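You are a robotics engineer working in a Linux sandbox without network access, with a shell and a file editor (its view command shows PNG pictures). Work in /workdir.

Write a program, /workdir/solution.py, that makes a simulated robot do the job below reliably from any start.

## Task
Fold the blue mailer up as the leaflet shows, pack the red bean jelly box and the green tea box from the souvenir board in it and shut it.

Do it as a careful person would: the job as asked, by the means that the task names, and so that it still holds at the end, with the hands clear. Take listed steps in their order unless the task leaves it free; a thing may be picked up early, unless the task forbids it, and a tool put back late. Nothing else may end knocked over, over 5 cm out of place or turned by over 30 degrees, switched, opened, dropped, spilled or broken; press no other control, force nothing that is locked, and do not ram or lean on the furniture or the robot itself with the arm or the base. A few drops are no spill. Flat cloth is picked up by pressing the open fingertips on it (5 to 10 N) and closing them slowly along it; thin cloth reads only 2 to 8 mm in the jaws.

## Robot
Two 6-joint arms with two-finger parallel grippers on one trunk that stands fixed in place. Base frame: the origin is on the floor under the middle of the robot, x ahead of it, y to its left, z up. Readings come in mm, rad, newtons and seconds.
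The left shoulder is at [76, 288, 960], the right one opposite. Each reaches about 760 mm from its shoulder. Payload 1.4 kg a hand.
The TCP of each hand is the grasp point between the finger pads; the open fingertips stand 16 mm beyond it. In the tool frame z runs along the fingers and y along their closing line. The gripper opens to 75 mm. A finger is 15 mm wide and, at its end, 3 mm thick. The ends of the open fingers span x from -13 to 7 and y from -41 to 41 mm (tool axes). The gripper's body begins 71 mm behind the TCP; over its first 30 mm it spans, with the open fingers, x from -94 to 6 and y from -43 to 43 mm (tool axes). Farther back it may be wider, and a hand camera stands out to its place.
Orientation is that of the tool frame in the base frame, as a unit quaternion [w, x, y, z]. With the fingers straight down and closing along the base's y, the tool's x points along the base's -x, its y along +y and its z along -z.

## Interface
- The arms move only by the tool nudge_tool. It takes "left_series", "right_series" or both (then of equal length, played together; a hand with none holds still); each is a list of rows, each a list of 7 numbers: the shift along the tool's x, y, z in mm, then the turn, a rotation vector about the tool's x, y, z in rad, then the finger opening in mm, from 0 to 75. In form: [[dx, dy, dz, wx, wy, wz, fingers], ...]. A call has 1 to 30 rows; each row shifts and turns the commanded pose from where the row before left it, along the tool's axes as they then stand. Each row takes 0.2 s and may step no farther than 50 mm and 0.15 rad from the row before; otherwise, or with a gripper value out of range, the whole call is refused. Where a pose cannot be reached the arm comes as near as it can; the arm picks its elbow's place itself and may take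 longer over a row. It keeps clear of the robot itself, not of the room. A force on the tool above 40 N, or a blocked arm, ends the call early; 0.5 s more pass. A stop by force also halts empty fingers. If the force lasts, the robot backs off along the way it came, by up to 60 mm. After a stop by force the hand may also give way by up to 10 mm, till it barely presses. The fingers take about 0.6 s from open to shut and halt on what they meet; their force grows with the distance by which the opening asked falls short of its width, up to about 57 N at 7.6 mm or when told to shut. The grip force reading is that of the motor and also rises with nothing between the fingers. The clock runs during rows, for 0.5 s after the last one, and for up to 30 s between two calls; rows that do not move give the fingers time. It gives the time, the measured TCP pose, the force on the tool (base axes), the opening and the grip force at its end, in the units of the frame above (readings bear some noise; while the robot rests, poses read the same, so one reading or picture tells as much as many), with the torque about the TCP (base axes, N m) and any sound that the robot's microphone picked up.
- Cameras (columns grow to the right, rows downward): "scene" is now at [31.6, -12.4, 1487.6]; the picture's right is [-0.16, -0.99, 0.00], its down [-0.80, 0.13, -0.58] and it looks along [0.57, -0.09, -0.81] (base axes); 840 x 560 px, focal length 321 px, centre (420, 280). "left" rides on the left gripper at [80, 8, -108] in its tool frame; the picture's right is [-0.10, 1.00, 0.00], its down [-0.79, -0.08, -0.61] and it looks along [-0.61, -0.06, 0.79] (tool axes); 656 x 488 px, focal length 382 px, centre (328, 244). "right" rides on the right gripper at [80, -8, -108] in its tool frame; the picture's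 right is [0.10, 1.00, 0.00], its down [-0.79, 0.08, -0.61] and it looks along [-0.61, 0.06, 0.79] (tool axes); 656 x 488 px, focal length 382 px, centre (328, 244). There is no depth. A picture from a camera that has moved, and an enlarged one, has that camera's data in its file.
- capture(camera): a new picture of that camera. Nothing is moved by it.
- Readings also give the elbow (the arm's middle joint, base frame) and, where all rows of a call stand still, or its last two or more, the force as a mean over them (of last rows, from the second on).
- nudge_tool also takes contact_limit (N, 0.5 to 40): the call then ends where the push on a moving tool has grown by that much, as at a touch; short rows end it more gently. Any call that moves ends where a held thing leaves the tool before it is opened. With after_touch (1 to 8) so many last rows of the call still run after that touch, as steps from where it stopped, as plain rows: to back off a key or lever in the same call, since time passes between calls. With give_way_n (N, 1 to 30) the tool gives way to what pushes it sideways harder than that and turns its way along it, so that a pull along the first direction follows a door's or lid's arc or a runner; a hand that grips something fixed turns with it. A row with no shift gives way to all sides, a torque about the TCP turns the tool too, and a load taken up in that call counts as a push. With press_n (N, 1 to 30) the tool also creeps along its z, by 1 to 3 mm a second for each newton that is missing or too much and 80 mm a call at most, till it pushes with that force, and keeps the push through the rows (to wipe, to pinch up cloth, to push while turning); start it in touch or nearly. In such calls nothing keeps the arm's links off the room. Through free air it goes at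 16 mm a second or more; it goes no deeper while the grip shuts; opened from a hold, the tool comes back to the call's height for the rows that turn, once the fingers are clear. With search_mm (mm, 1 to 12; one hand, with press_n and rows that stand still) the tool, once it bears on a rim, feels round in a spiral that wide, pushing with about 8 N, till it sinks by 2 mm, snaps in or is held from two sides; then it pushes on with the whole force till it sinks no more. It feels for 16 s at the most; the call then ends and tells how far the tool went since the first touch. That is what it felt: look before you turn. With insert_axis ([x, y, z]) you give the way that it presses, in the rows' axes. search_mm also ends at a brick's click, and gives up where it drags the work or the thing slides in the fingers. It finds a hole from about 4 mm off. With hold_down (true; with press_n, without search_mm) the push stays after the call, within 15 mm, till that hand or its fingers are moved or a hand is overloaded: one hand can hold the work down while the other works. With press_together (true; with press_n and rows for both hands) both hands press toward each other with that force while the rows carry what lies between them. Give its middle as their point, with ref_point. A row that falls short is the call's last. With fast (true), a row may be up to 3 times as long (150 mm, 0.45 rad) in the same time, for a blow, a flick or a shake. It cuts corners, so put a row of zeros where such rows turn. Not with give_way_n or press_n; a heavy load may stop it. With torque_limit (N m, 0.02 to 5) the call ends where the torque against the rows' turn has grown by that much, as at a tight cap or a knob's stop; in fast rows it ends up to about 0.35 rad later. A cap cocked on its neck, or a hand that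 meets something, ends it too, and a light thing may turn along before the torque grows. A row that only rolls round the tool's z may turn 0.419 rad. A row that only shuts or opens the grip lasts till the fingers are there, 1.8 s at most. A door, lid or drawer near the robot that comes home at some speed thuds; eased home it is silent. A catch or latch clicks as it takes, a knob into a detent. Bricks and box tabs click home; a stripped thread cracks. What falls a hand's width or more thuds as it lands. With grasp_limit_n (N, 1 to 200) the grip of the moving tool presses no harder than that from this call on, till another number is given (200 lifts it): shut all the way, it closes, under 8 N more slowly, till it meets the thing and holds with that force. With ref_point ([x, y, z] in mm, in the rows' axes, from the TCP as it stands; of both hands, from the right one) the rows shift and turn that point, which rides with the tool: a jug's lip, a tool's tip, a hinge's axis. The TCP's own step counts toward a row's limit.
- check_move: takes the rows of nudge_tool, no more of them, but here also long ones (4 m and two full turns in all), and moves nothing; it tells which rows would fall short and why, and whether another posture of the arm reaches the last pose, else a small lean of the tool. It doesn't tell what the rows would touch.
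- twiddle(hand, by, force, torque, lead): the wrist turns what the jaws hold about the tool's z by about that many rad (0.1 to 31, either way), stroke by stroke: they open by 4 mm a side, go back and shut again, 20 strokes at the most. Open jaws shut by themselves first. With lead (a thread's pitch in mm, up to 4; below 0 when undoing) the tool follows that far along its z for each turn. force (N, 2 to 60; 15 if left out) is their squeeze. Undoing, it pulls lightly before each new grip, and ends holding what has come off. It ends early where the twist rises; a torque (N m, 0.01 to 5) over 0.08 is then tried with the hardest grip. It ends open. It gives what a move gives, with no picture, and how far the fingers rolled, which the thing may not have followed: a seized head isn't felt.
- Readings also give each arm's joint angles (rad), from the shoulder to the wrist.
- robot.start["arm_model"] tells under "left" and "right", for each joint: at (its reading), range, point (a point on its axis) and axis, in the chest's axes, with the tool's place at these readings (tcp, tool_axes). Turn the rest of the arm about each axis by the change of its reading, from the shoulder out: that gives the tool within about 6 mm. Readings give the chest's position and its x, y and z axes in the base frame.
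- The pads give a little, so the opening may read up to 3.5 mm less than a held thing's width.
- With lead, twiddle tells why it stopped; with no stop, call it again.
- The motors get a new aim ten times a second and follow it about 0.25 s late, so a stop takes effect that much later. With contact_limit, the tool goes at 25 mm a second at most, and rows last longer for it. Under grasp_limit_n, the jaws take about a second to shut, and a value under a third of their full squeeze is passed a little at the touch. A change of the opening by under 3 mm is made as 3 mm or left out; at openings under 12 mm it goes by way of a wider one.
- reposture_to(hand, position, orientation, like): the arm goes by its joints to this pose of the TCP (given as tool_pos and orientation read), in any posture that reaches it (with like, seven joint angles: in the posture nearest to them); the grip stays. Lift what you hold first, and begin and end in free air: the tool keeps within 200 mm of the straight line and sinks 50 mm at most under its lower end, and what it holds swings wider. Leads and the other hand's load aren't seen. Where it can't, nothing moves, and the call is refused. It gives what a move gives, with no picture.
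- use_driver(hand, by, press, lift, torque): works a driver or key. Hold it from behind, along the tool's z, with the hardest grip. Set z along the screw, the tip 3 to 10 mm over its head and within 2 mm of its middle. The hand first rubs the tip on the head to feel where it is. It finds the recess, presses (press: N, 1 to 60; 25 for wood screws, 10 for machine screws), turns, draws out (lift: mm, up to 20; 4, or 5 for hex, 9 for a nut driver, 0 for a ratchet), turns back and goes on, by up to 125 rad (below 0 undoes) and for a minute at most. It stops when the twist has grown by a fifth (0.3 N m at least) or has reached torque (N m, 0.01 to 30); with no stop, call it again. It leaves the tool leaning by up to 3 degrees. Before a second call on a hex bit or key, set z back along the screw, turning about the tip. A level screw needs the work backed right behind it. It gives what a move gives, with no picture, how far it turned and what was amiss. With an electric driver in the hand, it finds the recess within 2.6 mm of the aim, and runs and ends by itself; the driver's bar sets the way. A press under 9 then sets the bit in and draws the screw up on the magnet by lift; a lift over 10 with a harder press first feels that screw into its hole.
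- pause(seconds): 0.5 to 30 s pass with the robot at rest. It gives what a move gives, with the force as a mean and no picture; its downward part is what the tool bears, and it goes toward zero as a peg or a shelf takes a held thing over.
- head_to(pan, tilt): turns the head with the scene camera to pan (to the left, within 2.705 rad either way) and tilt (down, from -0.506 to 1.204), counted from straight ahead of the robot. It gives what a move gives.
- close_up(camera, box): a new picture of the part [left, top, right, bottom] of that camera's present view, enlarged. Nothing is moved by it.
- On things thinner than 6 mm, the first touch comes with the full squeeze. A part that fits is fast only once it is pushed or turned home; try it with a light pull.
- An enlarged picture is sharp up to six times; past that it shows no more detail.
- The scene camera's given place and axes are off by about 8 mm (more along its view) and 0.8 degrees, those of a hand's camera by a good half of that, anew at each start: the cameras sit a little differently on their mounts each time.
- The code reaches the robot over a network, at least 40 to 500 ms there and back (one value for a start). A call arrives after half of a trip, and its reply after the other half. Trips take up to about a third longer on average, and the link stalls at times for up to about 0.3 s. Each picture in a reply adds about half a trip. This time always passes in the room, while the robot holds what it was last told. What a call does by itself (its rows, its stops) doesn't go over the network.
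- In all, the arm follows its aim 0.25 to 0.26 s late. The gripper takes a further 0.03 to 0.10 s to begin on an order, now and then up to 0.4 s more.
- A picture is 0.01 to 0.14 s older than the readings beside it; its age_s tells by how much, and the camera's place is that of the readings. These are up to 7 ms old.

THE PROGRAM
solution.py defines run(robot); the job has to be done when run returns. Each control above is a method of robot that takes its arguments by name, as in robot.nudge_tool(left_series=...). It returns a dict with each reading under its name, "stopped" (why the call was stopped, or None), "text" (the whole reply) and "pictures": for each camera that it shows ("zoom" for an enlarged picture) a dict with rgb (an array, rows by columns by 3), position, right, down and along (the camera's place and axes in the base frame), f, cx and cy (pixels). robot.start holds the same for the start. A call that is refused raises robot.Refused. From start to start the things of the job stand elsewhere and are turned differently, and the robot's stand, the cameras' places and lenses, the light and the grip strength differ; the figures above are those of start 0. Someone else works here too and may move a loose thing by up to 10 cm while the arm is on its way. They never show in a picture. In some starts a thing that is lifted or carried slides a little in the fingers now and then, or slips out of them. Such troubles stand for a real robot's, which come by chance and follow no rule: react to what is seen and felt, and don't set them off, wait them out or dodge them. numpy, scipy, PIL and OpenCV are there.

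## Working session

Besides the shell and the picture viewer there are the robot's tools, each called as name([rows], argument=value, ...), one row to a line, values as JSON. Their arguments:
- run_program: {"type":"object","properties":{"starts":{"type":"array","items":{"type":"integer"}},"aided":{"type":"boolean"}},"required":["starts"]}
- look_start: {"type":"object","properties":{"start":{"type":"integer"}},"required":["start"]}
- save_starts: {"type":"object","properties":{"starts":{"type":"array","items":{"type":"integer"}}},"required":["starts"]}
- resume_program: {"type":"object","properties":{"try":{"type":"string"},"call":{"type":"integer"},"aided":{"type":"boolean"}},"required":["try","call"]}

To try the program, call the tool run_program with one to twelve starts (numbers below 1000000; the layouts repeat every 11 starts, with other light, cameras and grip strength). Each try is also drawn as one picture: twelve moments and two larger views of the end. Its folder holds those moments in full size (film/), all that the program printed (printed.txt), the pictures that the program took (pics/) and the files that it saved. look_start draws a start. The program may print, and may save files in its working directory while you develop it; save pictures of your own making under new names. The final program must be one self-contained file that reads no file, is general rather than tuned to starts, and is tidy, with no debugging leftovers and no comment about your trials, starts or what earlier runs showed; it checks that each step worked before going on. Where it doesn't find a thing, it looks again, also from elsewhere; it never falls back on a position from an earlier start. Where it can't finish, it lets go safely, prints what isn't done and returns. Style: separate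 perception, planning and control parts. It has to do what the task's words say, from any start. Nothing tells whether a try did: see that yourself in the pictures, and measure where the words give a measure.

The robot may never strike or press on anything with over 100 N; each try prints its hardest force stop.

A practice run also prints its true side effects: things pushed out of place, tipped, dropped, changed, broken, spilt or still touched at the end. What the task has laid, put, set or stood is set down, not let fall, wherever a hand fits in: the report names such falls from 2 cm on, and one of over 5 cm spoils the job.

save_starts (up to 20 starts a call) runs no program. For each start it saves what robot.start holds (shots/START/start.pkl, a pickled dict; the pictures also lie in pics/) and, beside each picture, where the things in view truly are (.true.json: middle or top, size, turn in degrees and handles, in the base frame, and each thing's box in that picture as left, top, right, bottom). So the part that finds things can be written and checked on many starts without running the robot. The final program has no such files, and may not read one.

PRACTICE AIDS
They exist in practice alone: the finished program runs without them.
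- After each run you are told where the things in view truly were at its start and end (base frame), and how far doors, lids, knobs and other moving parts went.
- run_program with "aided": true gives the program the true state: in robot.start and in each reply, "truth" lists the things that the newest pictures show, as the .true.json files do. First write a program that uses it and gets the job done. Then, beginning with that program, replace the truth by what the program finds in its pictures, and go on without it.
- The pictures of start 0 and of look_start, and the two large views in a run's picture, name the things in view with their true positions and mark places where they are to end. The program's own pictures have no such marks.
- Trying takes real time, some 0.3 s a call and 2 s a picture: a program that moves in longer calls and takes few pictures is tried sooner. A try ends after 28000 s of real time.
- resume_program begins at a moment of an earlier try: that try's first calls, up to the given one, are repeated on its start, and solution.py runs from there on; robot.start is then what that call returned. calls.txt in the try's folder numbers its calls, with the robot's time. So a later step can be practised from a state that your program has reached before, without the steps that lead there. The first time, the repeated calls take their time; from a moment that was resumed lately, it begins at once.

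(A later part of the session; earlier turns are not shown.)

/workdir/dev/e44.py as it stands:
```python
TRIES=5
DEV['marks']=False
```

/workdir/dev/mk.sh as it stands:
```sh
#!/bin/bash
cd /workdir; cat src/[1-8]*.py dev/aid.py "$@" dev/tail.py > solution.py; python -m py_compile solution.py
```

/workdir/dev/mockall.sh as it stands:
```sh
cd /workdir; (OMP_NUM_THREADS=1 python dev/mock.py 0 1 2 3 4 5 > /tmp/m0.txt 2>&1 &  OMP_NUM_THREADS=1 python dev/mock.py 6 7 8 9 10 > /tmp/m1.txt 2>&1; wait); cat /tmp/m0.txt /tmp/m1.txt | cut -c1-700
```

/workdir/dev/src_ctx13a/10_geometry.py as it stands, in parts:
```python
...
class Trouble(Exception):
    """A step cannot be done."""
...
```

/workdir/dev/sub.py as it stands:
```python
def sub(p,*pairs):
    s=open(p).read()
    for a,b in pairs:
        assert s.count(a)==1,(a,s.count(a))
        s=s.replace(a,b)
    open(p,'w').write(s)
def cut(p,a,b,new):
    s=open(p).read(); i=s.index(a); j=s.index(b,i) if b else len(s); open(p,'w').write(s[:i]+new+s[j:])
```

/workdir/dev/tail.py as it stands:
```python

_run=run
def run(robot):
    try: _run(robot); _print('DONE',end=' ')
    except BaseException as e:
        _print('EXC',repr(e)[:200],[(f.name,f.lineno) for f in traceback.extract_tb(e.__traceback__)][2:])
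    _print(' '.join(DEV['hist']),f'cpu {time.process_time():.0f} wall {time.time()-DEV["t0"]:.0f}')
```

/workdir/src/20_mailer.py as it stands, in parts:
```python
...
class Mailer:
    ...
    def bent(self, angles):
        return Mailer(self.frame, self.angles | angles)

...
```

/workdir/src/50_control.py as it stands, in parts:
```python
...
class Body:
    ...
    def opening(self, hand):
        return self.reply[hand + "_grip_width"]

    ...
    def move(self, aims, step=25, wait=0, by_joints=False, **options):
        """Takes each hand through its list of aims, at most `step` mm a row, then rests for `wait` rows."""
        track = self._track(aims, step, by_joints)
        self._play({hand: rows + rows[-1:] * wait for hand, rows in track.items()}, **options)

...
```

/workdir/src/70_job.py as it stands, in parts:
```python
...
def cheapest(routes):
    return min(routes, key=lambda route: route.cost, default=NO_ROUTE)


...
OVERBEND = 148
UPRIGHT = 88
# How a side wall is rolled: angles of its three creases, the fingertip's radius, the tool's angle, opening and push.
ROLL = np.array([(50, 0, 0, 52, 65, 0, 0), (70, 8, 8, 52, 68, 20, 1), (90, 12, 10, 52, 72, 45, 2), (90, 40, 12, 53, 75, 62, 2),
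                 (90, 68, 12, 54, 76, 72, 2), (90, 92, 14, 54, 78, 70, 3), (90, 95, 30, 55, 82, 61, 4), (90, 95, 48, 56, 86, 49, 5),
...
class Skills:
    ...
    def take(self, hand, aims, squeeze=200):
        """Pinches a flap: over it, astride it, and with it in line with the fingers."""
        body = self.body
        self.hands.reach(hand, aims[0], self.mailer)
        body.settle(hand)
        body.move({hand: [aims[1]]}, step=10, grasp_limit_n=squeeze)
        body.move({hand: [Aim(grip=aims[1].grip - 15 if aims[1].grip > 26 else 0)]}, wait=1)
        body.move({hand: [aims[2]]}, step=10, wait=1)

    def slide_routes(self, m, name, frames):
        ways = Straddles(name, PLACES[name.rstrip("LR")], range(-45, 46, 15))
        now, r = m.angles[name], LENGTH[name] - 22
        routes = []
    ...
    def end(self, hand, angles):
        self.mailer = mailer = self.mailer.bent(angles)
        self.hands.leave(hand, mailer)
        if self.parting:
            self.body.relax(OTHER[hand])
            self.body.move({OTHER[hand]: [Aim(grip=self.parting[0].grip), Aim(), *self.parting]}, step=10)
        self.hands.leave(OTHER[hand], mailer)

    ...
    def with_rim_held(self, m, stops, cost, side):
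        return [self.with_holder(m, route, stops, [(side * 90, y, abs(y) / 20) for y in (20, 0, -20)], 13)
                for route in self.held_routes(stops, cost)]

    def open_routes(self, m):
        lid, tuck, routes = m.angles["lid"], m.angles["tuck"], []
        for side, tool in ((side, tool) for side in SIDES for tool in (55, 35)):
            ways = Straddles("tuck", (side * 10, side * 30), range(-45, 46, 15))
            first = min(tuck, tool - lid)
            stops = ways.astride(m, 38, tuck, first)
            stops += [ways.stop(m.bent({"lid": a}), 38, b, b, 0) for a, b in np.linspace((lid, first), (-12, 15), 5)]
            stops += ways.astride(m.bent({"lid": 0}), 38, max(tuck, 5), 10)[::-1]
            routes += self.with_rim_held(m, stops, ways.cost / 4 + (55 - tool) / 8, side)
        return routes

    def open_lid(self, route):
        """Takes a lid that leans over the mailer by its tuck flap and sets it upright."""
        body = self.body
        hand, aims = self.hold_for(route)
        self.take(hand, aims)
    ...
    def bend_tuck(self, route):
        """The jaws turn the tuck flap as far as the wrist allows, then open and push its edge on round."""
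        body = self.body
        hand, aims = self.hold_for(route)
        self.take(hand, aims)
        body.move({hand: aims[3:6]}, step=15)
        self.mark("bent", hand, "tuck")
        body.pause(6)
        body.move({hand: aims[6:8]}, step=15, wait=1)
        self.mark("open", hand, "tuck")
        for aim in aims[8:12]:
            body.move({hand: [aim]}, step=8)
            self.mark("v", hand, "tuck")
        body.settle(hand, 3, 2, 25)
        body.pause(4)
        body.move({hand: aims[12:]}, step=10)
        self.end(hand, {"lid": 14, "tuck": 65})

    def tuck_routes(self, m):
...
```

```bash
cd /workdir && cp -r src dev/src_ctx14a && python - <<'E'
import sys; sys.path.insert(0,'dev')
from sub import *
sub('src/70_job.py',
('''        body.move({hand: [aims[2]]}, step=10, wait=1)

''','''        body.move({hand: [aims[2]]}, step=10, wait=1)
        if body.opening(hand) < 1:
            raise Trouble("the flap is not between the fingers")

'''),
('''            routes += self.with_rim_held(m, stops, ways.cost / 4 + (55 - tool) / 8, side)
        return routes

    def bend_tuck''','''            routes += self.with_rim_held(m, stops, ways.cost / 4 + (55 - tool) / 8, side)
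        route = cheapest(routes)
        if math.isfinite(route.cost):           # the bent flap will bar the front wall, by which the mailer is slid
            route = route._replace(cost=route.cost + min(30, cheapest(self.tuck_routes(m.bent(TUCK_BENT))).cost))
        return [route]

    def bend_tuck'''),
('self.end(hand, {"lid": 14, "tuck": 65})','self.end(hand, TUCK_BENT)'),
('UPRIGHT = 88\n','UPRIGHT = 88\nTUCK_BENT = {"lid": 14, "tuck": 65}\n'),
)
E
bash dev/mockall.sh | sed 's/carry [0-9]* z [0-9]* gap [0-9]* [0-9]* [0-9.]*s/c/g'
```

```text
start 0 rai-tuck:linf (465,130,-28|48) lif-lid:l7 fol-bearL:l20 (425,125,-89|49) c c ok 380 calls 943s cpu 24
start 1 rai-tuck:linf (420,155,-28|9) fol-bearL:l67 (410,125,-96|22) c c ben-flap:l8 (405,120,-62|73) ok 383 calls 940s cpu 33
start 2 rai-tuck:linf (420,180,-21|23) fol-bearL:linf (410,175,-96|19) c pac-box:r8 c ben-flap:l32 (405,120,-62|42) ok 388 calls 952s cpu 36
start 3 rai-tuck:linf (465,105,-28|78) fol-bearL:l13 (425,100,-96|112) c c ben-flap:l9 (450,70,-69|201) ok 392 calls 957s cpu 40
start 4 rai-tuck:linf (465,130,-28|-2) lif-lid:l7 fol-bearL:l20 (425,100,-89|95) c c ben-flap:l6 ok 380 calls 940s cpu 29
start 5 rai-tuck:linf (420,155,-28|23) fol-bearL:l67 (410,125,-89|17) c c ok 374 calls 929s cpu 29
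start 6 lif-lid:linf (420,180,-21|28) fol-bearL:linf (395,250,-96|18) rai-R:r7 c pac-box:linf (405,120,-62|34) c ok 393 calls 975s cpu 36
start 7 rai-front:linf (435,180,-28|47) lif-lid:l6 fol-bearL:l62 (410,275,-89|30) rol-L:l16 (440,250,-75|29) rai-R:r12 (410,275,-89|29) rol-R:r19 (410,175,-89|47) c c ok 419 calls 1008s cpu 31
start 8 rai-front:linf (480,130,-28|56) lif-lid:l7 fol-bearL:l9 (425,225,-89|60) c pac-box:linf (450,120,-69|82) c ok 405 calls 983s cpu 27
start 9 rai-tuck:linf (390,280,-28|22) lif-lid:l7 fol-wall:l8 fol-bearL:linf (365,275,-89|18) rai-L:linf (395,200,-110|29) rai-R:r22 (380,250,-103|30) rol-R:r11 (395,225,-89|49) pac-box:linf (375,170,-69|34) c pac-box:linf (405,195,-55|33) c ok 433 calls 1062s cpu 42
start 10 rai-tuck:linf (420,230,-21|5) fol-bearL:linf (410,125,-96|16) c pac-box:linf (405,195,-62|12) c ok 382 calls 946s cpu 40
```

```bash
cd /workdir && bash dev/mk.sh dev/e44.py
```

```text
(no output)
```

run_program(starts=[55,56,57,58,59,60,61,73,63,64,65,67], aided=true)

```text
start 55: the program ran to its end; ended at 1397 s after 742 calls; force stops 0; side effects: none; picture: runs/087_start55/film.png
truly, at the start (base frame, mm): blue mailer middle [442.0, 122.0, 744.0], turned -74.0 degrees; red bean jelly box middle [491.0, -261.0, 760.0], turned -116.0 degrees; blue mailer inside top [446.0, 123.0, 746.0], turned -74.0 degrees; green tea box middle [579.0, -303.0, 759.0], turned -116.0 degrees; blue mailer front wall middle [357.0, 97.0, 744.0], turned to 0.0 degrees (shut 90.0, open 0.0); blue mailer left front ear middle [326.0, 208.0, 744.0], turned to -0.0 degrees (shut 90.0, open 0.0); blue mailer left outer wall middle [407.0, 243.0, 744.0], turned to -0.0 degrees (shut 90.0, open 0.0); blue mailer right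 front ear middle [390.0, -13.0, 744.0], turned to -0.0 degrees (shut 90.0, open 0.0); blue mailer left wall top middle [397.0, 277.0, 744.0], turned to 0.0 degrees (shut 90.0, open 0.0); blue mailer left inner wall middle [387.0, 311.0, 744.0], turned to 0.0 degrees (shut 90.0, open 0.0); blue mailer right outer wall middle [477.0, 1.0, 744.0], turned to -0.0 degrees (shut 90.0, open 0.0); blue mailer back wall middle [528.0, 147.0, 744.0], turned to -0.0 degrees (shut 90.0, open 0.0); blue mailer left back ear middle [494.0, 257.0, 744.0], turned to 0.0 degrees (shut 90.0, open 0.0); blue mailer right wall top middle [487.0, -33.0, 744.0], turned to 0.0 degrees (shut 90.0, open 0.0); blue mailer right back ear middle [558.0, 36.0, 744.0], turned to 0.0 degrees (shut 90.0, open 0.0); blue mailer right inner wall middle [497.0, -67.0, 744.0], turned to 0.0 degrees (shut 90.0, open 0.0)
truly, at the end (base frame, mm): blue mailer middle [439.0, 113.0, 744.0], turned -63.0 degrees; blue mailer inside top [442.0, 115.0, 746.0], turned -63.0 degrees; green tea box middle [432.0, 141.0, 756.0], turned -154.0 degrees; blue mailer left wall top middle [397.0, 193.0, 810.0], turned to 81.5 degrees (shut 90.0, open 0.0); blue mailer left outer wall middle [396.0, 196.0, 777.0], turned to 89.6 degrees (shut 90.0, open 0.0); blue mailer left inner wall middle [399.0, 190.0, 778.0], turned to 97.8 degrees (shut 90.0, open 0.0); blue mailer left front ear middle [369.0, 178.0, 776.0], turned to 89.5 degrees (shut 90.0, open 0.0); blue mailer left lid wing middle [404.0, 183.0, 783.0], turned to 99.3 degrees (shut 90.0, open 0.0); souvenir board middle [537.0, -283.0, 748.0], turned -116.0 degrees; blue mailer lid middle [439.0, 113.0, 807.0], turned to 91.5 degrees (shut 90.0, open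 0.0)
truly, parts that move: blue mailer front wall turns from 90 (shut) to 0 (open) degrees: 0 at the start, 0 to 143.6 on the way, 89.5 at the end; blue mailer left front ear turns from 90 (shut) to 0 (open) degrees: -0 at the start, -15 to 151.7 on the way, 89.5 at the end; blue mailer left outer wall turns from 90 (shut) to 0 (open) degrees: -0 at the start, -0 to 90.4 on the way, 89.6 at the end; blue mailer right front ear turns from 90 (shut) to 0 (open) degrees: -0 at the start, -15 to 152.7 on the way, 89.5 at the end; blue mailer left wall top turns from 90 (shut) to 0 (open) degrees: 0 at the start, 0 to 98.2 on the way, 81.5 at the end; blue mailer left inner wall turns from 90 (shut) to 0 (open) degrees: 0 at the start, 0 to 111.6 on the way, 97.8 at the end; blue mailer right outer wall turns from 90 (shut) to 0 (open) degrees: -0 at the start, -0.2 to 90.4 on the way, 89.6 at the end; blue mailer back wall turns from 90 (shut) to 0 (open) degrees: -0 at the start, -0 to 150.6 on the way, 90.9 at the end
DONE rais-front ~ rais-tuck ~ lift-lid fold-the fold-the ~ fold-bearL fold-bearR fold-fearL fold-fearR rais-L set-back roll-L rais-R roll-R pack-red pack-green fold-wingL fold-wingR bend-tuck ~ tuck-lid shut-lid shut-lid The mailer is folded up, packed and shut. cpu 107 wall 2381

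start 56: the program ran to its end; ended at 1415 s after 696 calls; force stops 0; side effects: none; picture: runs/087_start56/film.png
truly, at the start (base frame, mm): blue mailer middle [415.0, 178.0, 748.0], turned -67.0 degrees; red bean jelly box middle [588.0, -74.0, 762.0], turned -170.0 degrees; blue mailer inside top [418.0, 179.0, 749.0], turned -67.0 degrees; green tea box middle [604.0, -161.0, 762.0], turned -170.0 degrees; blue mailer left front ear middle [289.0, 249.0, 748.0], turned to -0.0 degrees (shut 90.0, open 0.0); blue mailer front wall middle [333.0, 143.0, 748.0], turned to 0.0 degrees (shut 90.0, open 0.0); blue mailer left outer wall middle [365.0, 293.0, 748.0], turned to -0.0 degrees (shut 90.0, open 0.0); blue mailer left wall top middle [351.0, 326.0, 748.0], turned to 0.0 degrees (shut 90.0, open 0.0); blue mailer left inner wall middle [337.0, 359.0, 748.0], turned to 0.0 degrees (shut 90.0, open 0.0); blue mailer right front ear middle [380.0, 37.0, 748.0], turned to -0.0 degrees (shut 90.0, open 0.0); blue mailer left back ear middle [450.0, 318.0, 748.0], turned to 0.0 degrees (shut 90.0, open 0.0); blue mailer back wall middle [497.0, 213.0, 748.0], turned to -0.0 degrees (shut 90.0, open 0.0); blue mailer right outer wall middle [465.0, 62.0, 748.0], turned to -0.0 degrees (shut 90.0, open 0.0); blue mailer right wall top middle [479.0, 29.0, 748.0], turned to 0.0 degrees (shut 90.0, open 0.0); blue mailer right back ear middle [541.0, 107.0, 748.0], turned to 0.0 degrees (shut 90.0, open 0.0); blue mailer right inner wall middle [493.0, -3.0, 748.0], turned to 0.0 degrees (shut 90.0, open 0.0)
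truly, at the end (base frame, mm): blue mailer middle [416.0, 99.0, 748.0], turned -94.0 degrees; blue mailer left wall top middle [422.0, 189.0, 813.0], turned to 84.6 degrees (shut 90.0, open 0.0); blue mailer left front ear middle [390.0, 191.0, 779.0], turned to 89.5 degrees (shut 90.0, open 0.0); blue mailer left outer wall middle [422.0, 192.0, 781.0], turned to 89.6 degrees (shut 90.0, open 0.0); blue mailer left inner wall middle [422.0, 185.0, 782.0], turned to 94.7 degrees (shut 90.0, open 0.0); blue mailer left lid wing middle [422.0, 177.0, 787.0], turned to 98.9 degrees (shut 90.0, open 0.0); blue mailer left back ear middle [453.0, 187.0, 779.0], turned to 89.5 degrees (shut 90.0, open 0.0); blue mailer front wall middle [359.0, 103.0, 780.0], turned to 89.4 degrees (shut 90.0, open 0.0); blue mailer tuck flap middle [362.0, 103.0, 779.0], turned to 88.2 degrees (shut 90.0, open 0.0); blue mailer lid middle [416.0, 99.0, 811.0], turned to 91.4 degrees (shut 90.0, open 0.0)
truly, parts that move: blue mailer left front ear turns from 90 (shut) to 0 (open) degrees: -0 at the start, -6 to 149.9 on the way, 89.5 at the end; blue mailer front wall turns from 90 (shut) to 0 (open) degrees: 0 at the start, 0 to 139 on the way, 89.4 at the end; blue mailer left outer wall turns from 90 (shut) to 0 (open) degrees: -0 at the start, -0 to 90.4 on the way, 89.6 at the end; blue mailer left wall top turns from 90 (shut) to 0 (open) degrees: 0 at the start, 0 to 97.1 on the way, 84.6 at the end; blue mailer left inner wall turns from 90 (shut) to 0 (open) degrees: 0 at the start, 0 to 105 on the way, 94.7 at the end; blue mailer right front ear turns from 90 (shut) to 0 (open) degrees: -0 at the start, -6 to 156.4 on the way, 89.6 at the end; blue mailer left back ear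 turns from 90 (shut) to 0 (open) degrees: 0 at the start, -23.2 to 144.8 on the way, 89.5 at the end; blue mailer back wall turns from 90 (shut) to 0 (open) degrees: -0 at the start, -0 to 146.2 on the way, 91 at the end
DONE rais-front ~ rais-tuck ~ lift-lid fold-the fold-the ~ fold-bearL fold-bearR fold-fearL fold-fearR rais-L set-back roll-L rais-R roll-R pack-red pack-green fold-wingL fold-wingR bend-tuck tuck-lid shut-lid The mailer is folded up, packed and shut. cpu 104 wall 2329

start 57: the program ran to its end; ended at 1353 s after 751 calls; force stops 0; side effects: none; picture: runs/087_start57/film.png
truly, at the start (base frame, mm): blue mailer middle [422.0, 282.0, 746.0], turned -55.0 degrees; red bean jelly box middle [566.0, -69.0, 761.0], turned 166.0 degrees; blue mailer inside top [426.0, 284.0, 748.0], turned -55.0 degrees; green tea box middle [542.0, -168.0, 762.0], turned 166.0 degrees; blue mailer left inner wall middle [309.0, 443.0, 746.0], turned to 0.0 degrees (shut 90.0, open 0.0); blue mailer left wall top middle [329.0, 414.0, 746.0], turned to 0.0 degrees (shut 90.0, open 0.0); blue mailer left outer wall middle [350.0, 385.0, 746.0], turned to -0.0 degrees (shut 90.0, open 0.0); blue mailer left back ear middle [428.0, 427.0, 746.0], turned to 0.0 degrees (shut 90.0, open 0.0); blue mailer left front ear middle [284.0, 326.0, 746.0], turned to -0.0 degrees (shut 90.0, open 0.0); blue mailer left lid wing middle [506.0, 470.0, 746.0], turned to 0.0 degrees (shut 90.0, open 0.0); blue mailer back wall middle [495.0, 333.0, 746.0], turned to -0.0 degrees (shut 90.0, open 0.0); blue mailer front wall middle [350.0, 231.0, 746.0], turned to 0.0 degrees (shut 90.0, open 0.0); blue mailer lid middle [567.0, 384.0, 746.0], turned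 to -0.0 degrees (shut 90.0, open 0.0); souvenir board middle [554.0, -121.0, 750.0], turned 166.0 degrees
truly, at the end (base frame, mm): blue mailer middle [404.0, 112.0, 746.0], turned -63.0 degrees; blue mailer left wall top middle [364.0, 192.0, 812.0], turned to 84.7 degrees (shut 90.0, open 0.0); blue mailer left outer wall middle [362.0, 195.0, 779.0], turned to 89.6 degrees (shut 90.0, open 0.0); blue mailer left back ear middle [391.0, 206.0, 777.0], turned to 89.5 degrees (shut 90.0, open 0.0); blue mailer left inner wall middle [365.0, 189.0, 780.0], turned to 94.7 degrees (shut 90.0, open 0.0); blue mailer left lid wing middle [370.0, 183.0, 785.0], turned to 98.1 degrees (shut 90.0, open 0.0); blue mailer left front ear middle [335.0, 178.0, 778.0], turned to 89.5 degrees (shut 90.0, open 0.0); blue mailer lid middle [405.0, 112.0, 809.0], turned to 91.4 degrees (shut 90.0, open 0.0); blue mailer back wall middle [454.0, 137.0, 779.0], turned to 91.0 degrees (shut 90.0, open 0.0)
truly, parts that move: blue mailer left inner wall turns from 90 (shut) to 0 (open) degrees: 0 at the start, -0.1 to 109.7 on the way, 94.7 at the end; blue mailer left wall top turns from 90 (shut) to 0 (open) degrees: 0 at the start, 0 to 98.2 on the way, 84.7 at the end; blue mailer left outer wall turns from 90 (shut) to 0 (open) degrees: -0 at the start, -0 to 90.4 on the way, 89.6 at the end; blue mailer left back ear turns from 90 (shut) to 0 (open) degrees: 0 at the start, -41.4 to 144.6 on the way, 89.5 at the end; blue mailer left front ear turns from 90 (shut) to 0 (open) degrees: -0 at the start, -9.4 to 149.2 on the way, 89.5 at the end; blue mailer left lid wing turns from 90 (shut) to 0 (open) degrees: 0 at the start, 0 to 165.3 on the way, 98.1 at the end; blue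 mailer back wall turns from 90 (shut) to 0 (open) degrees: -0 at the start, -0.7 to 151.5 on the way, 91 at the end; blue mailer front wall turns from 90 (shut) to 0 (open) degrees: 0 at the start, 0 to 140.9 on the way, 89.4 at the end
DONE rais-front rais-front ~ rais-tuck lift-lid ~ fold-the fold-the ~ fold-bearL fold-bearR fold-fearL fold-fearR rais-L set-back roll-L rais-R roll-R ~ pack-red pack-green fold-wingL fold-wingR bend-tuck tuck-lid shut-lid The mailer is folded up, packed and shut. cpu 105 wall 2250

start 58: the program ran to its end; ended at 1322 s after 714 calls; force stops 0; side effects: none; picture: runs/087_start58/film.png
truly, at the start (base frame, mm): blue mailer middle [460.0, 40.0, 743.0], turned -128.0 degrees; red bean jelly box middle [440.0, -352.0, 758.0], turned -147.0 degrees; blue mailer inside top [463.0, 37.0, 744.0], turned -128.0 degrees; green tea box middle [492.0, -430.0, 757.0], turned -147.0 degrees; blue mailer left front ear middle [462.0, 184.0, 743.0], turned to -0.0 degrees (shut 90.0, open 0.0); blue mailer front wall middle [390.0, 94.0, 743.0], turned to 0.0 degrees (shut 90.0, open 0.0); souvenir board middle [467.0, -393.0, 746.0], turned -147.0 degrees; blue mailer left inner wall middle [582.0, 195.0, 743.0], turned to 0.0 degrees (shut 90.0, open 0.0); blue mailer left wall top middle [560.0, 167.0, 743.0], turned to 0.0 degrees (shut 90.0, open 0.0); blue mailer left outer wall middle [538.0, 139.0, 743.0], turned to -0.0 degrees (shut 90.0, open 0.0)
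truly, at the end (base frame, mm): blue mailer middle [448.0, 113.0, 743.0], turned -63.0 degrees; blue mailer inside top [451.0, 115.0, 744.0], turned -63.0 degrees; souvenir board middle [467.0, -393.0, 746.0], turned -147.0 degrees; blue mailer left wall top middle [407.0, 194.0, 808.0], turned to 93.3 degrees (shut 90.0, open 0.0); blue mailer left outer wall middle [406.0, 197.0, 775.0], turned to 89.6 degrees (shut 90.0, open 0.0); blue mailer left back ear middle [435.0, 208.0, 773.0], turned to 89.5 degrees (shut 90.0, open 0.0); blue mailer left inner wall middle [409.0, 190.0, 775.0], turned to 86.1 degrees (shut 90.0, open 0.0); blue mailer left front ear middle [379.0, 180.0, 774.0], turned to 89.5 degrees (shut 90.0, open 0.0); blue mailer left lid wing middle [414.0, 183.0, 782.0], turned to 99.6 degrees (shut 90.0, open 0.0)
truly, parts that move: blue mailer left front ear turns from 90 (shut) to 0 (open) degrees: -0 at the start, -7.8 to 151.9 on the way, 89.5 at the end; blue mailer front wall turns from 90 (shut) to 0 (open) degrees: 0 at the start, 0 to 140.2 on the way, 89.2 at the end; blue mailer left inner wall turns from 90 (shut) to 0 (open) degrees: 0 at the start, 0 to 99.6 on the way, 86.1 at the end; blue mailer left wall top turns from 90 (shut) to 0 (open) degrees: 0 at the start, 0 to 98.1 on the way, 93.3 at the end; blue mailer left outer wall turns from 90 (shut) to 0 (open) degrees: -0 at the start, -0 to 90.4 on the way, 89.6 at the end; blue mailer left back ear turns from 90 (shut) to 0 (open) degrees: 0 at the start, -41 to 149.8 on the way, 89.5 at the end; blue mailer right front ear turns from 90 (shut) to 0 (open) degrees: -0 at the start, -7.8 to 149.1 on the way, 89.5 at the end; blue mailer back wall turns from 90 (shut)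 to 0 (open) degrees: -0 at the start, -0 to 151.3 on the way, 91.2 at the end
DONE rais-front ~ rais-tuck ~ lift-lid fold-the fold-the ~ fold-bearL ~ fold-bearR fold-fearL fold-fearR rais-L set-back roll-L rais-R roll-R pack-red pack-green fold-wingL fold-wingR ~ bend-tuck tuck-lid shut-lid The mailer is folded up, packed and shut. cpu 115 wall 2196

start 59: the program ran to its end; ended at 1569 s after 744 calls; force stops 0; side effects: none; picture: runs/087_start59/film.png
truly, at the start (base frame, mm): blue mailer middle [455.0, -51.0, 736.0], turned -117.0 degrees; red bean jelly box middle [440.0, -319.0, 751.0], turned -151.0 degrees; blue mailer inside top [458.0, -53.0, 738.0], turned -117.0 degrees; green tea box middle [486.0, -404.0, 750.0], turned -151.0 degrees; souvenir board middle [464.0, -364.0, 740.0], turned -151.0 degrees; blue mailer right inner wall middle [365.0, -226.0, 736.0], turned to 0.0 degrees (shut 90.0, open 0.0); blue mailer right wall top middle [381.0, -195.0, 736.0], turned to 0.0 degrees (shut 90.0, open 0.0); blue mailer right outer wall middle [397.0, -163.0, 736.0], turned to -0.0 degrees (shut 90.0, open 0.0); blue mailer right back ear middle [480.0, -193.0, 736.0], turned to 0.0 degrees (shut 90.0, open 0.0); blue mailer right front ear middle [324.0, -113.0, 736.0], turned to -0.0 degrees (shut 90.0, open 0.0); blue mailer right lid wing middle [564.0, -226.0, 736.0], turned to 0.0 degrees (shut 90.0, open 0.0); blue mailer back wall middle [534.0, -92.0, 736.0], turned to -0.0 degrees (shut 90.0, open 0.0); blue mailer left front ear middle [429.0, 91.0, 736.0], turned to -0.0 degrees (shut 90.0, open 0.0); blue mailer lid middle [612.0, -131.0, 736.0], turned to -0.0 degrees (shut 90.0, open 0.0); blue mailer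 front wall middle [376.0, -11.0, 736.0], turned to 0.0 degrees (shut 90.0, open 0.0); blue mailer left inner wall middle [545.0, 124.0, 736.0], turned to 0.0 degrees (shut 90.0, open 0.0)
truly, at the end (base frame, mm): blue mailer middle [438.0, 90.0, 736.0], turned -63.0 degrees; blue mailer inside top [441.0, 92.0, 738.0], turned -63.0 degrees; souvenir board middle [468.0, -369.0, 740.0], turned -151.0 degrees; blue mailer left wall top middle [397.0, 171.0, 801.0], turned to 92.9 degrees (shut 90.0, open 0.0); blue mailer left outer wall middle [395.0, 174.0, 769.0], turned to 89.6 degrees (shut 90.0, open 0.0); blue mailer left back ear middle [424.0, 185.0, 767.0], turned to 89.5 degrees (shut 90.0, open 0.0); blue mailer left inner wall middle [398.0, 167.0, 769.0], turned to 86.4 degrees (shut 90.0, open 0.0); blue mailer left front ear middle [368.0, 156.0, 768.0], turned to 89.5 degrees (shut 90.0, open 0.0); blue mailer left lid wing middle [403.0, 160.0, 775.0], turned to 99.6 degrees (shut 90.0, open 0.0)
truly, parts that move: blue mailer right inner wall turns from 90 (shut) to 0 (open) degrees: 0 at the start, 0 to 106.4 on the way, 90.7 at the end; blue mailer right wall top turns from 90 (shut) to 0 (open) degrees: 0 at the start, -0.3 to 98.4 on the way, 88.7 at the end; blue mailer right outer wall turns from 90 (shut) to 0 (open) degrees: -0 at the start, -0 to 90.4 on the way, 89.6 at the end; blue mailer right back ear turns from 90 (shut) to 0 (open) degrees: 0 at the start, -35.6 to 144.1 on the way, 89.5 at the end; blue mailer right front ear turns from 90 (shut) to 0 (open) degrees: -0 at the start, -10.4 to 151.6 on the way, 89.5 at the end; blue mailer right lid wing turns from 90 (shut) to 0 (open) degrees: 0 at the start, 0 to 165.6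 on the way, 98.6 at the end; blue mailer back wall turns from 90 (shut) to 0 (open) degrees: -0 at the start, -0 to 150 on the way, 91 at the end; blue mailer left front ear turns from 90 (shut) to 0 (open) degrees: -0 at the start, -10.4 to 154.3 on the way, 89.5 at the end
DONE rais-front ~ rais-tuck ~ lift-lid fold-the fold-the ~ fold-bearL fold-bearR fold-fearL fold-fearR rais-L ~ set-back roll-L rais-R roll-R pack-red pack-green fold-wingL fold-wingR bend-tuck ~ tuck-lid shut-lid shut-lid The mailer is folded up, packed and shut. cpu 113 wall 2493

start 60: the program ran to its end; ended at 1468 s after 769 calls; force stops 0; side effects: none; picture: runs/087_start60/film.png
truly, at the start (base frame, mm): blue mailer middle [441.0, 222.0, 742.0], turned -67.0 degrees; red bean jelly box middle [571.0, -101.0, 756.0], turned -116.0 degrees; blue mailer inside top [444.0, 224.0, 744.0], turned -67.0 degrees; green tea box middle [663.0, -146.0, 756.0], turned -116.0 degrees; blue mailer front wall middle [359.0, 187.0, 742.0], turned to 0.0 degrees (shut 90.0, open 0.0); blue mailer left front ear middle [315.0, 293.0, 742.0], turned to -0.0 degrees (shut 90.0, open 0.0); blue mailer left outer wall middle [391.0, 338.0, 742.0], turned to -0.0 degrees (shut 90.0, open 0.0); blue mailer right front ear middle [406.0, 82.0, 742.0], turned to -0.0 degrees (shut 90.0, open 0.0); blue mailer left wall top middle [376.0, 371.0, 742.0], turned to 0.0 degrees (shut 90.0, open 0.0); blue mailer right outer wall middle [491.0, 107.0, 742.0], turned to -0.0 degrees (shut 90.0, open 0.0); blue mailer back wall middle [523.0, 258.0, 742.0], turned to -0.0 degrees (shut 90.0, open 0.0); blue mailer left inner wall middle [362.0, 403.0, 742.0], turned to 0.0 degrees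 (shut 90.0, open 0.0); blue mailer left back ear middle [475.0, 363.0, 742.0], turned to 0.0 degrees (shut 90.0, open 0.0); blue mailer right wall top middle [505.0, 74.0, 742.0], turned to 0.0 degrees (shut 90.0, open 0.0); blue mailer right back ear middle [567.0, 151.0, 742.0], turned to 0.0 degrees (shut 90.0, open 0.0); blue mailer right inner wall middle [519.0, 41.0, 742.0], turned to 0.0 degrees (shut 90.0, open 0.0)
truly, at the end (base frame, mm): blue mailer middle [430.0, 130.0, 742.0], turned -89.0 degrees; blue mailer left wall top middle [428.0, 220.0, 807.0], turned to 84.7 degrees (shut 90.0, open 0.0); blue mailer left front ear middle [396.0, 219.0, 774.0], turned to 89.5 degrees (shut 90.0, open 0.0); blue mailer left outer wall middle [428.0, 223.0, 775.0], turned to 89.6 degrees (shut 90.0, open 0.0); blue mailer left inner wall middle [428.0, 216.0, 776.0], turned to 94.7 degrees (shut 90.0, open 0.0); blue mailer left lid wing middle [430.0, 208.0, 781.0], turned to 98.3 degrees (shut 90.0, open 0.0); blue mailer left back ear middle [459.0, 221.0, 773.0], turned to 89.5 degrees (shut 90.0, open 0.0); blue mailer front wall middle [373.0, 129.0, 774.0], turned to 89.2 degrees (shut 90.0, open 0.0); blue mailer tuck flap middle [376.0, 129.0, 773.0], turned to 88.4 degrees (shut 90.0, open 0.0); blue mailer lid middle [430.0, 130.0, 805.0], turned to 91.2 degrees (shut 90.0, open 0.0)
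truly, parts that move: blue mailer front wall turns from 90 (shut) to 0 (open) degrees: 0 at the start, 0 to 141.1 on the way, 89.2 at the end; blue mailer left front ear turns from 90 (shut) to 0 (open) degrees: -0 at the start, -9.8 to 150.6 on the way, 89.5 at the end; blue mailer left outer wall turns from 90 (shut) to 0 (open) degrees: -0 at the start, -0 to 90.4 on the way, 89.6 at the end; blue mailer right front ear turns from 90 (shut) to 0 (open) degrees: -0 at the start, -9.8 to 151.4 on the way, 89.5 at the end; blue mailer left wall top turns from 90 (shut) to 0 (open) degrees: 0 at the start, -0.1 to 97.9 on the way, 84.7 at the end; blue mailer right outer wall turns from 90 (shut) to 0 (open) degrees: -0 at the start, -0 to 90.4 on the way, 89.6 at the end; blue mailer back wall turns from 90 (shut) to 0 (open) degrees: -0 at the start, -0.4 to 148.2 on the way, 91.2 at the end; blue mailer left inner wall turns from 90 (shut) to 0 (open) degrees: 0 at the start, 0 to 110.9 on the way, 94.7 at the end
DONE rais-front rais-front ~ rais-tuck ~ lift-lid fold-the fold-the ~ fold-bearL fold-bearR fold-fearL fold-fearR rais-L ~ set-back roll-L roll-L rais-R roll-R pack-red pack-green fold-wingL fold-wingR bend-tuck tuck-lid shut-lid The mailer is folded up, packed and shut. cpu 113 wall 2428

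start 61: the program ran to its end; ended at 1865 s after 945 calls; force stops 0; side effects: none; picture: runs/087_start61/film.png
truly, at the start (base frame, mm): blue mailer middle [471.0, 229.0, 750.0], turned 52.0 degrees; red bean jelly box middle [443.0, -77.0, 765.0], turned -144.0 degrees; blue mailer inside top [468.0, 231.0, 751.0], turned 52.0 degrees; green tea box middle [496.0, -149.0, 764.0], turned -144.0 degrees; blue mailer back wall middle [401.0, 284.0, 750.0], turned to -0.0 degrees (shut 90.0, open 0.0); blue mailer lid middle [332.0, 338.0, 750.0], turned to -0.0 degrees (shut 90.0, open 0.0); blue mailer left back ear middle [331.0, 192.0, 750.0], turned to 0.0 degrees (shut 90.0, open 0.0); blue mailer left lid wing middle [267.0, 255.0, 750.0], turned to 0.0 degrees (shut 90.0, open 0.0); blue mailer right lid wing middle [398.0, 421.0, 750.0], turned to 0.0 degrees (shut 90.0, open 0.0); blue mailer tuck flap middle [267.0, 390.0, 750.0], turned to -0.0 degrees (shut 90.0, open 0.0); blue mailer right back ear middle [473.0, 373.0, 750.0], turned to 0.0 degrees (shut 90.0, open 0.0); blue mailer left outer wall middle [393.0, 130.0, 750.0], turned to -0.0 degrees (shut 90.0, open 0.0); blue mailer left wall top middle [371.0, 101.0, 750.0], turned to 0.0 degrees (shut 90.0, open 0.0); blue mailer right outer wall middle [549.0, 328.0, 750.0], turned to -0.0 degrees (shut 90.0, open 0.0); blue mailer front wall middle [541.0, 174.0, 750.0], turned to 0.0 degrees (shut 90.0, open 0.0); blue mailer left inner wall middle [349.0, 74.0, 750.0], turned to 0.0 degrees (shut 90.0, open 0.0)
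truly, at the end (base frame, mm): blue mailer middle [418.0, 120.0, 750.0], turned -62.0 degrees; red bean jelly box middle [440.0, 102.0, 762.0], turned -151.0 degrees; blue mailer inside top [421.0, 122.0, 751.0], turned -62.0 degrees; green tea box middle [410.0, 149.0, 761.0], turned -150.0 degrees; blue mailer left wall top middle [375.0, 200.0, 815.0], turned to 85.3 degrees (shut 90.0, open 0.0); blue mailer left outer wall middle [374.0, 203.0, 783.0], turned to 89.6 degrees (shut 90.0, open 0.0); blue mailer left inner wall middle [377.0, 196.0, 784.0], turned to 94.1 degrees (shut 90.0, open 0.0); blue mailer left front ear middle [347.0, 185.0, 781.0], turned to 89.5 degrees (shut 90.0, open 0.0); blue mailer left lid wing middle [383.0, 189.0, 789.0], turned to 102.5 degrees (shut 90.0, open 0.0); blue mailer lid middle [418.0, 121.0, 813.0], turned to 91.4 degrees (shut 90.0, open 0.0); blue mailer back wall middle [467.0, 147.0, 783.0], turned to 91.0 degrees (shut 90.0, open 0.0); blue mailer tuck flap middle [370.0, 95.0, 781.0], turned to 88.2 degrees (shut 90.0, open 0.0); blue mailer front wall middle [368.0, 93.0, 782.0], turned to 89.4 degrees (shut 90.0, open 0.0)
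truly, parts that move: blue mailer back wall turns from 90 (shut) to 0 (open) degrees: -0 at the start, -0 to 145.5 on the way, 91 at the end; blue mailer lid turns from 90 (shut) to 0 (open) degrees: -0 at the start, -37.1 to 91.4 on the way, 91.4 at the end; blue mailer left back ear turns from 90 (shut) to 0 (open) degrees: 0 at the start, -21.4 to 155.1 on the way, 89.5 at the end; blue mailer left lid wing turns from 90 (shut) to 0 (open) degrees: 0 at the start, 0 to 172 on the way, 102.5 at the end; blue mailer right lid wing turns from 90 (shut) to 0 (open) degrees: 0 at the start, 0 to 166.9 on the way, 99.5 at the end; blue mailer tuck flap turns from 90 (shut) to 0 (open) degrees: -0 at the start, -7.5 to 115 on the way, 88.2 at the end; blue mailer right back ear turns from 90 (shut) to 0 (open) degrees: 0 at the start, -21.4 to 157.6 on the way, 89.5 at the end; blue mailer left outer wall turns from 90 (shut) to 0 (open) degrees: -0 at the start, -0 to 90.4 on the way, 89.6 at the end
DONE rais-front rais-tuck ~ lift-lid fold-the ! fold-the ! fold-the ! fold-the fold-the ~ fold-bearL fold-bearR ~ ! ~ fold-the fold-fearL ~ fold-fearR rais-L set-back set-back set-back roll-L rais-R roll-R pack-red ~ pack-green fold-wingL fold-wingR bend-tuck tuck-lid shut-lid The mailer is folded up, packed and shut. cpu 132 wall 2865

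start 73: the program ran to its end; ended at 401 s after 211 calls; force stops 0; side effects: none; picture: runs/087_start73/film.png
truly, at the start (base frame, mm): blue mailer middle [492.0, 359.0, 741.0], turned -77.0 degrees; red bean jelly box middle [403.0, -84.0, 757.0], turned -112.0 degrees; blue mailer inside top [496.0, 360.0, 743.0], turned -77.0 degrees; green tea box middle [490.0, -119.0, 756.0], turned -112.0 degrees; blue mailer front wall middle [405.0, 339.0, 741.0], turned to 0.0 degrees (shut 90.0, open 0.0); blue mailer right front ear middle [433.0, 227.0, 741.0], turned to -0.0 degrees (shut 90.0, open 0.0); blue mailer left front ear middle [380.0, 451.0, 741.0], turned to -0.0 degrees (shut 90.0, open 0.0); blue mailer right outer wall middle [521.0, 237.0, 741.0], turned to -0.0 degrees (shut 90.0, open 0.0); souvenir board middle [449.0, -102.0, 745.0], turned -112.0 degrees; blue mailer right wall top middle [529.0, 202.0, 741.0], turned to 0.0 degrees (shut 90.0, open 0.0); blue mailer left outer wall middle [463.0, 482.0, 741.0], turned to -0.0 degrees (shut 90.0, open 0.0); blue mailer right inner wall middle [538.0, 168.0, 741.0], turned to 0.0 degrees (shut 90.0, open 0.0); blue mailer left wall top middle [454.0, 517.0, 741.0], turned to 0.0 degrees (shut 90.0, open 0.0); blue mailer left inner wall middle [446.0, 551.0, 741.0], turned to 0.0 degrees (shut 90.0, open 0.0); blue mailer back wall middle [578.0, 380.0, 741.0], turned to -0.0 degrees (shut 90.0, open 0.0); blue mailer right back ear middle [604.0, 268.0, 741.0], turned to 0.0 degrees (shut 90.0, open 0.0)
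truly, at the end (base frame, mm): blue mailer middle [422.0, 207.0, 793.0], turned -39.0 degrees; red bean jelly box middle [403.0, -84.0, 757.0], turned -112.0 degrees; blue mailer inside top [424.0, 209.0, 790.0], turned -39.0 degrees; green tea box middle [490.0, -119.0, 756.0], turned -112.0 degrees; blue mailer left inner wall middle [269.0, 332.0, 794.0], turned to 1.3 degrees (shut 90.0, open 0.0); blue mailer left front ear middle [340.0, 282.0, 862.0], turned to 29.7 degrees (shut 90.0, open 0.0); blue mailer left wall top middle [296.0, 309.0, 793.0], turned to 1.2 degrees (shut 90.0, open 0.0); blue mailer left outer wall middle [324.0, 287.0, 793.0], turned to -1.4 degrees (shut 90.0, open 0.0); blue mailer left lid wing middle [432.0, 385.0, 742.0], turned to 0.1 degrees (shut 90.0, open 0.0); blue mailer left back ear middle [368.0, 323.0, 742.0], turned to 0.0 degrees (shut 90.0, open 0.0); blue mailer front wall middle [420.0, 204.0, 870.0], turned to 63.4 degrees (shut 90.0, open 0.0); blue mailer lid middle [513.0, 318.0, 742.0], turned to 0.1 degrees (shut 90.0, open 0.0); blue mailer back wall middle [458.0, 251.0, 742.0], turned to 65.1 degrees (shut 90.0, open 0.0); blue mailer tuck flap middle [567.0, 382.0, 743.0], turned to 3.3 degrees (shut 90.0, open 0.0); blue mailer right front ear middle [508.0, 130.0, 869.0], turned to -1.3 degrees (shut 90.0, open 0.0)
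truly, parts that move: blue mailer front wall turns from 90 (shut) to 0 (open) degrees: 0 at the start, -0.2 to 117.7 on the way, 63.4 at the end; blue mailer right front ear turns from 90 (shut) to 0 (open) degrees: -0 at the start, -2.3 to -0 on the way, -1.3 at the end; blue mailer left front ear turns from 90 (shut) to 0 (open) degrees: -0 at the start, -0 to 87.2 on the way, 29.7 at the end; blue mailer right outer wall turns from 90 (shut) to 0 (open) degrees: -0 at the start, -0 to 2.9 on the way, 1 at the end; blue mailer right wall top turns from 90 (shut) to 0 (open) degrees: 0 at the start, 0 to 1.5 on the way, 1.1 at the end; blue mailer left outer wall turns from 90 (shut) to 0 (open) degrees: -0 at the start, -15.9 to 0.4 on the way, -1.4 at the end; blue mailer right inner wall turns from 90 (shut) to 0 (open) degrees: 0 at the start, 0 to 0.7 on the way, 0.7 at the end; blue mailer left wall top turns from 90 (shut) to 0 (open) degrees: 0 at the start, -0.1 to 1.2 on the way, 1.2 at the end
DONE rais-fearL ~ rais-front rais-tuck lift-lid ~ fold-the Gave up (the mailer was lost from sight): the mailer is not folded up, the red bean jelly  cpu 48 wall 584

start 63: the program ran to its end; ended at 1567 s after 863 calls; force stops 0; side effects: none; picture: runs/087_start63/film.png
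truly, at the start (base frame, mm): blue mailer middle [451.0, 256.0, 744.0], turned -89.0 degrees; red bean jelly box middle [445.0, -146.0, 759.0], turned -98.0 degrees; blue mailer inside top [455.0, 256.0, 746.0], turned -89.0 degrees; green tea box middle [542.0, -159.0, 758.0], turned -98.0 degrees; blue mailer front wall middle [362.0, 255.0, 744.0], turned to 0.0 degrees (shut 90.0, open 0.0); blue mailer right front ear middle [365.0, 140.0, 744.0], turned to -0.0 degrees (shut 90.0, open 0.0); blue mailer right outer wall middle [453.0, 130.0, 744.0], turned to -0.0 degrees (shut 90.0, open 0.0); blue mailer left front ear middle [361.0, 370.0, 744.0], turned to -0.0 degrees (shut 90.0, open 0.0); blue mailer right wall top middle [453.0, 94.0, 744.0], turned to 0.0 degrees (shut 90.0, open 0.0); blue mailer right inner wall middle [454.0, 59.0, 744.0], turned to 0.0 degrees (shut 90.0, open 0.0); blue mailer left outer wall middle [449.0, 382.0, 744.0], turned to -0.0 degrees (shut 90.0, open 0.0); blue mailer back wall middle [540.0, 257.0, 744.0], turned to -0.0 degrees (shut 90.0, open 0.0); blue mailer right back ear middle [540.0, 142.0, 744.0], turned to 0.0 degrees (shut 90.0, open 0.0); blue mailer left wall top middle [448.0, 418.0, 744.0], turned to 0.0 degrees (shut 90.0, open 0.0); blue mailer left back ear middle [537.0, 372.0, 744.0], turned to 0.0 degrees (shut 90.0, open 0.0); blue mailer left inner wall middle [448.0, 453.0, 744.0], turned to 0.0 degrees (shut 90.0, open 0.0)
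truly, at the end (base frame, mm): blue mailer middle [448.0, 153.0, 744.0], turned -71.0 degrees; red bean jelly box middle [445.0, 184.0, 756.0], turned 28.0 degrees; green tea box middle [463.0, 128.0, 755.0], turned -161.0 degrees; blue mailer left wall top middle [419.0, 238.0, 809.0], turned to 90.9 degrees (shut 90.0, open 0.0); blue mailer left outer wall middle [418.0, 241.0, 777.0], turned to 89.6 degrees (shut 90.0, open 0.0); blue mailer left front ear middle [389.0, 228.0, 775.0], turned to 89.5 degrees (shut 90.0, open 0.0); blue mailer left inner wall middle [420.0, 234.0, 777.0], turned to 88.5 degrees (shut 90.0, open 0.0); blue mailer left lid wing middle [424.0, 227.0, 783.0], turned to 98.9 degrees (shut 90.0, open 0.0); blue mailer lid middle [449.0, 153.0, 807.0], turned to 91.4 degrees (shut 90.0, open 0.0); blue mailer front wall middle [395.0, 134.0, 776.0], turned to 89.4 degrees (shut 90.0, open 0.0); blue mailer tuck flap middle [398.0, 135.0, 775.0], turned to 88.2 degrees (shut 90.0, open 0.0); blue mailer back wall middle [501.0, 171.0, 777.0], turned to 91.0 degrees (shut 90.0, open 0.0)
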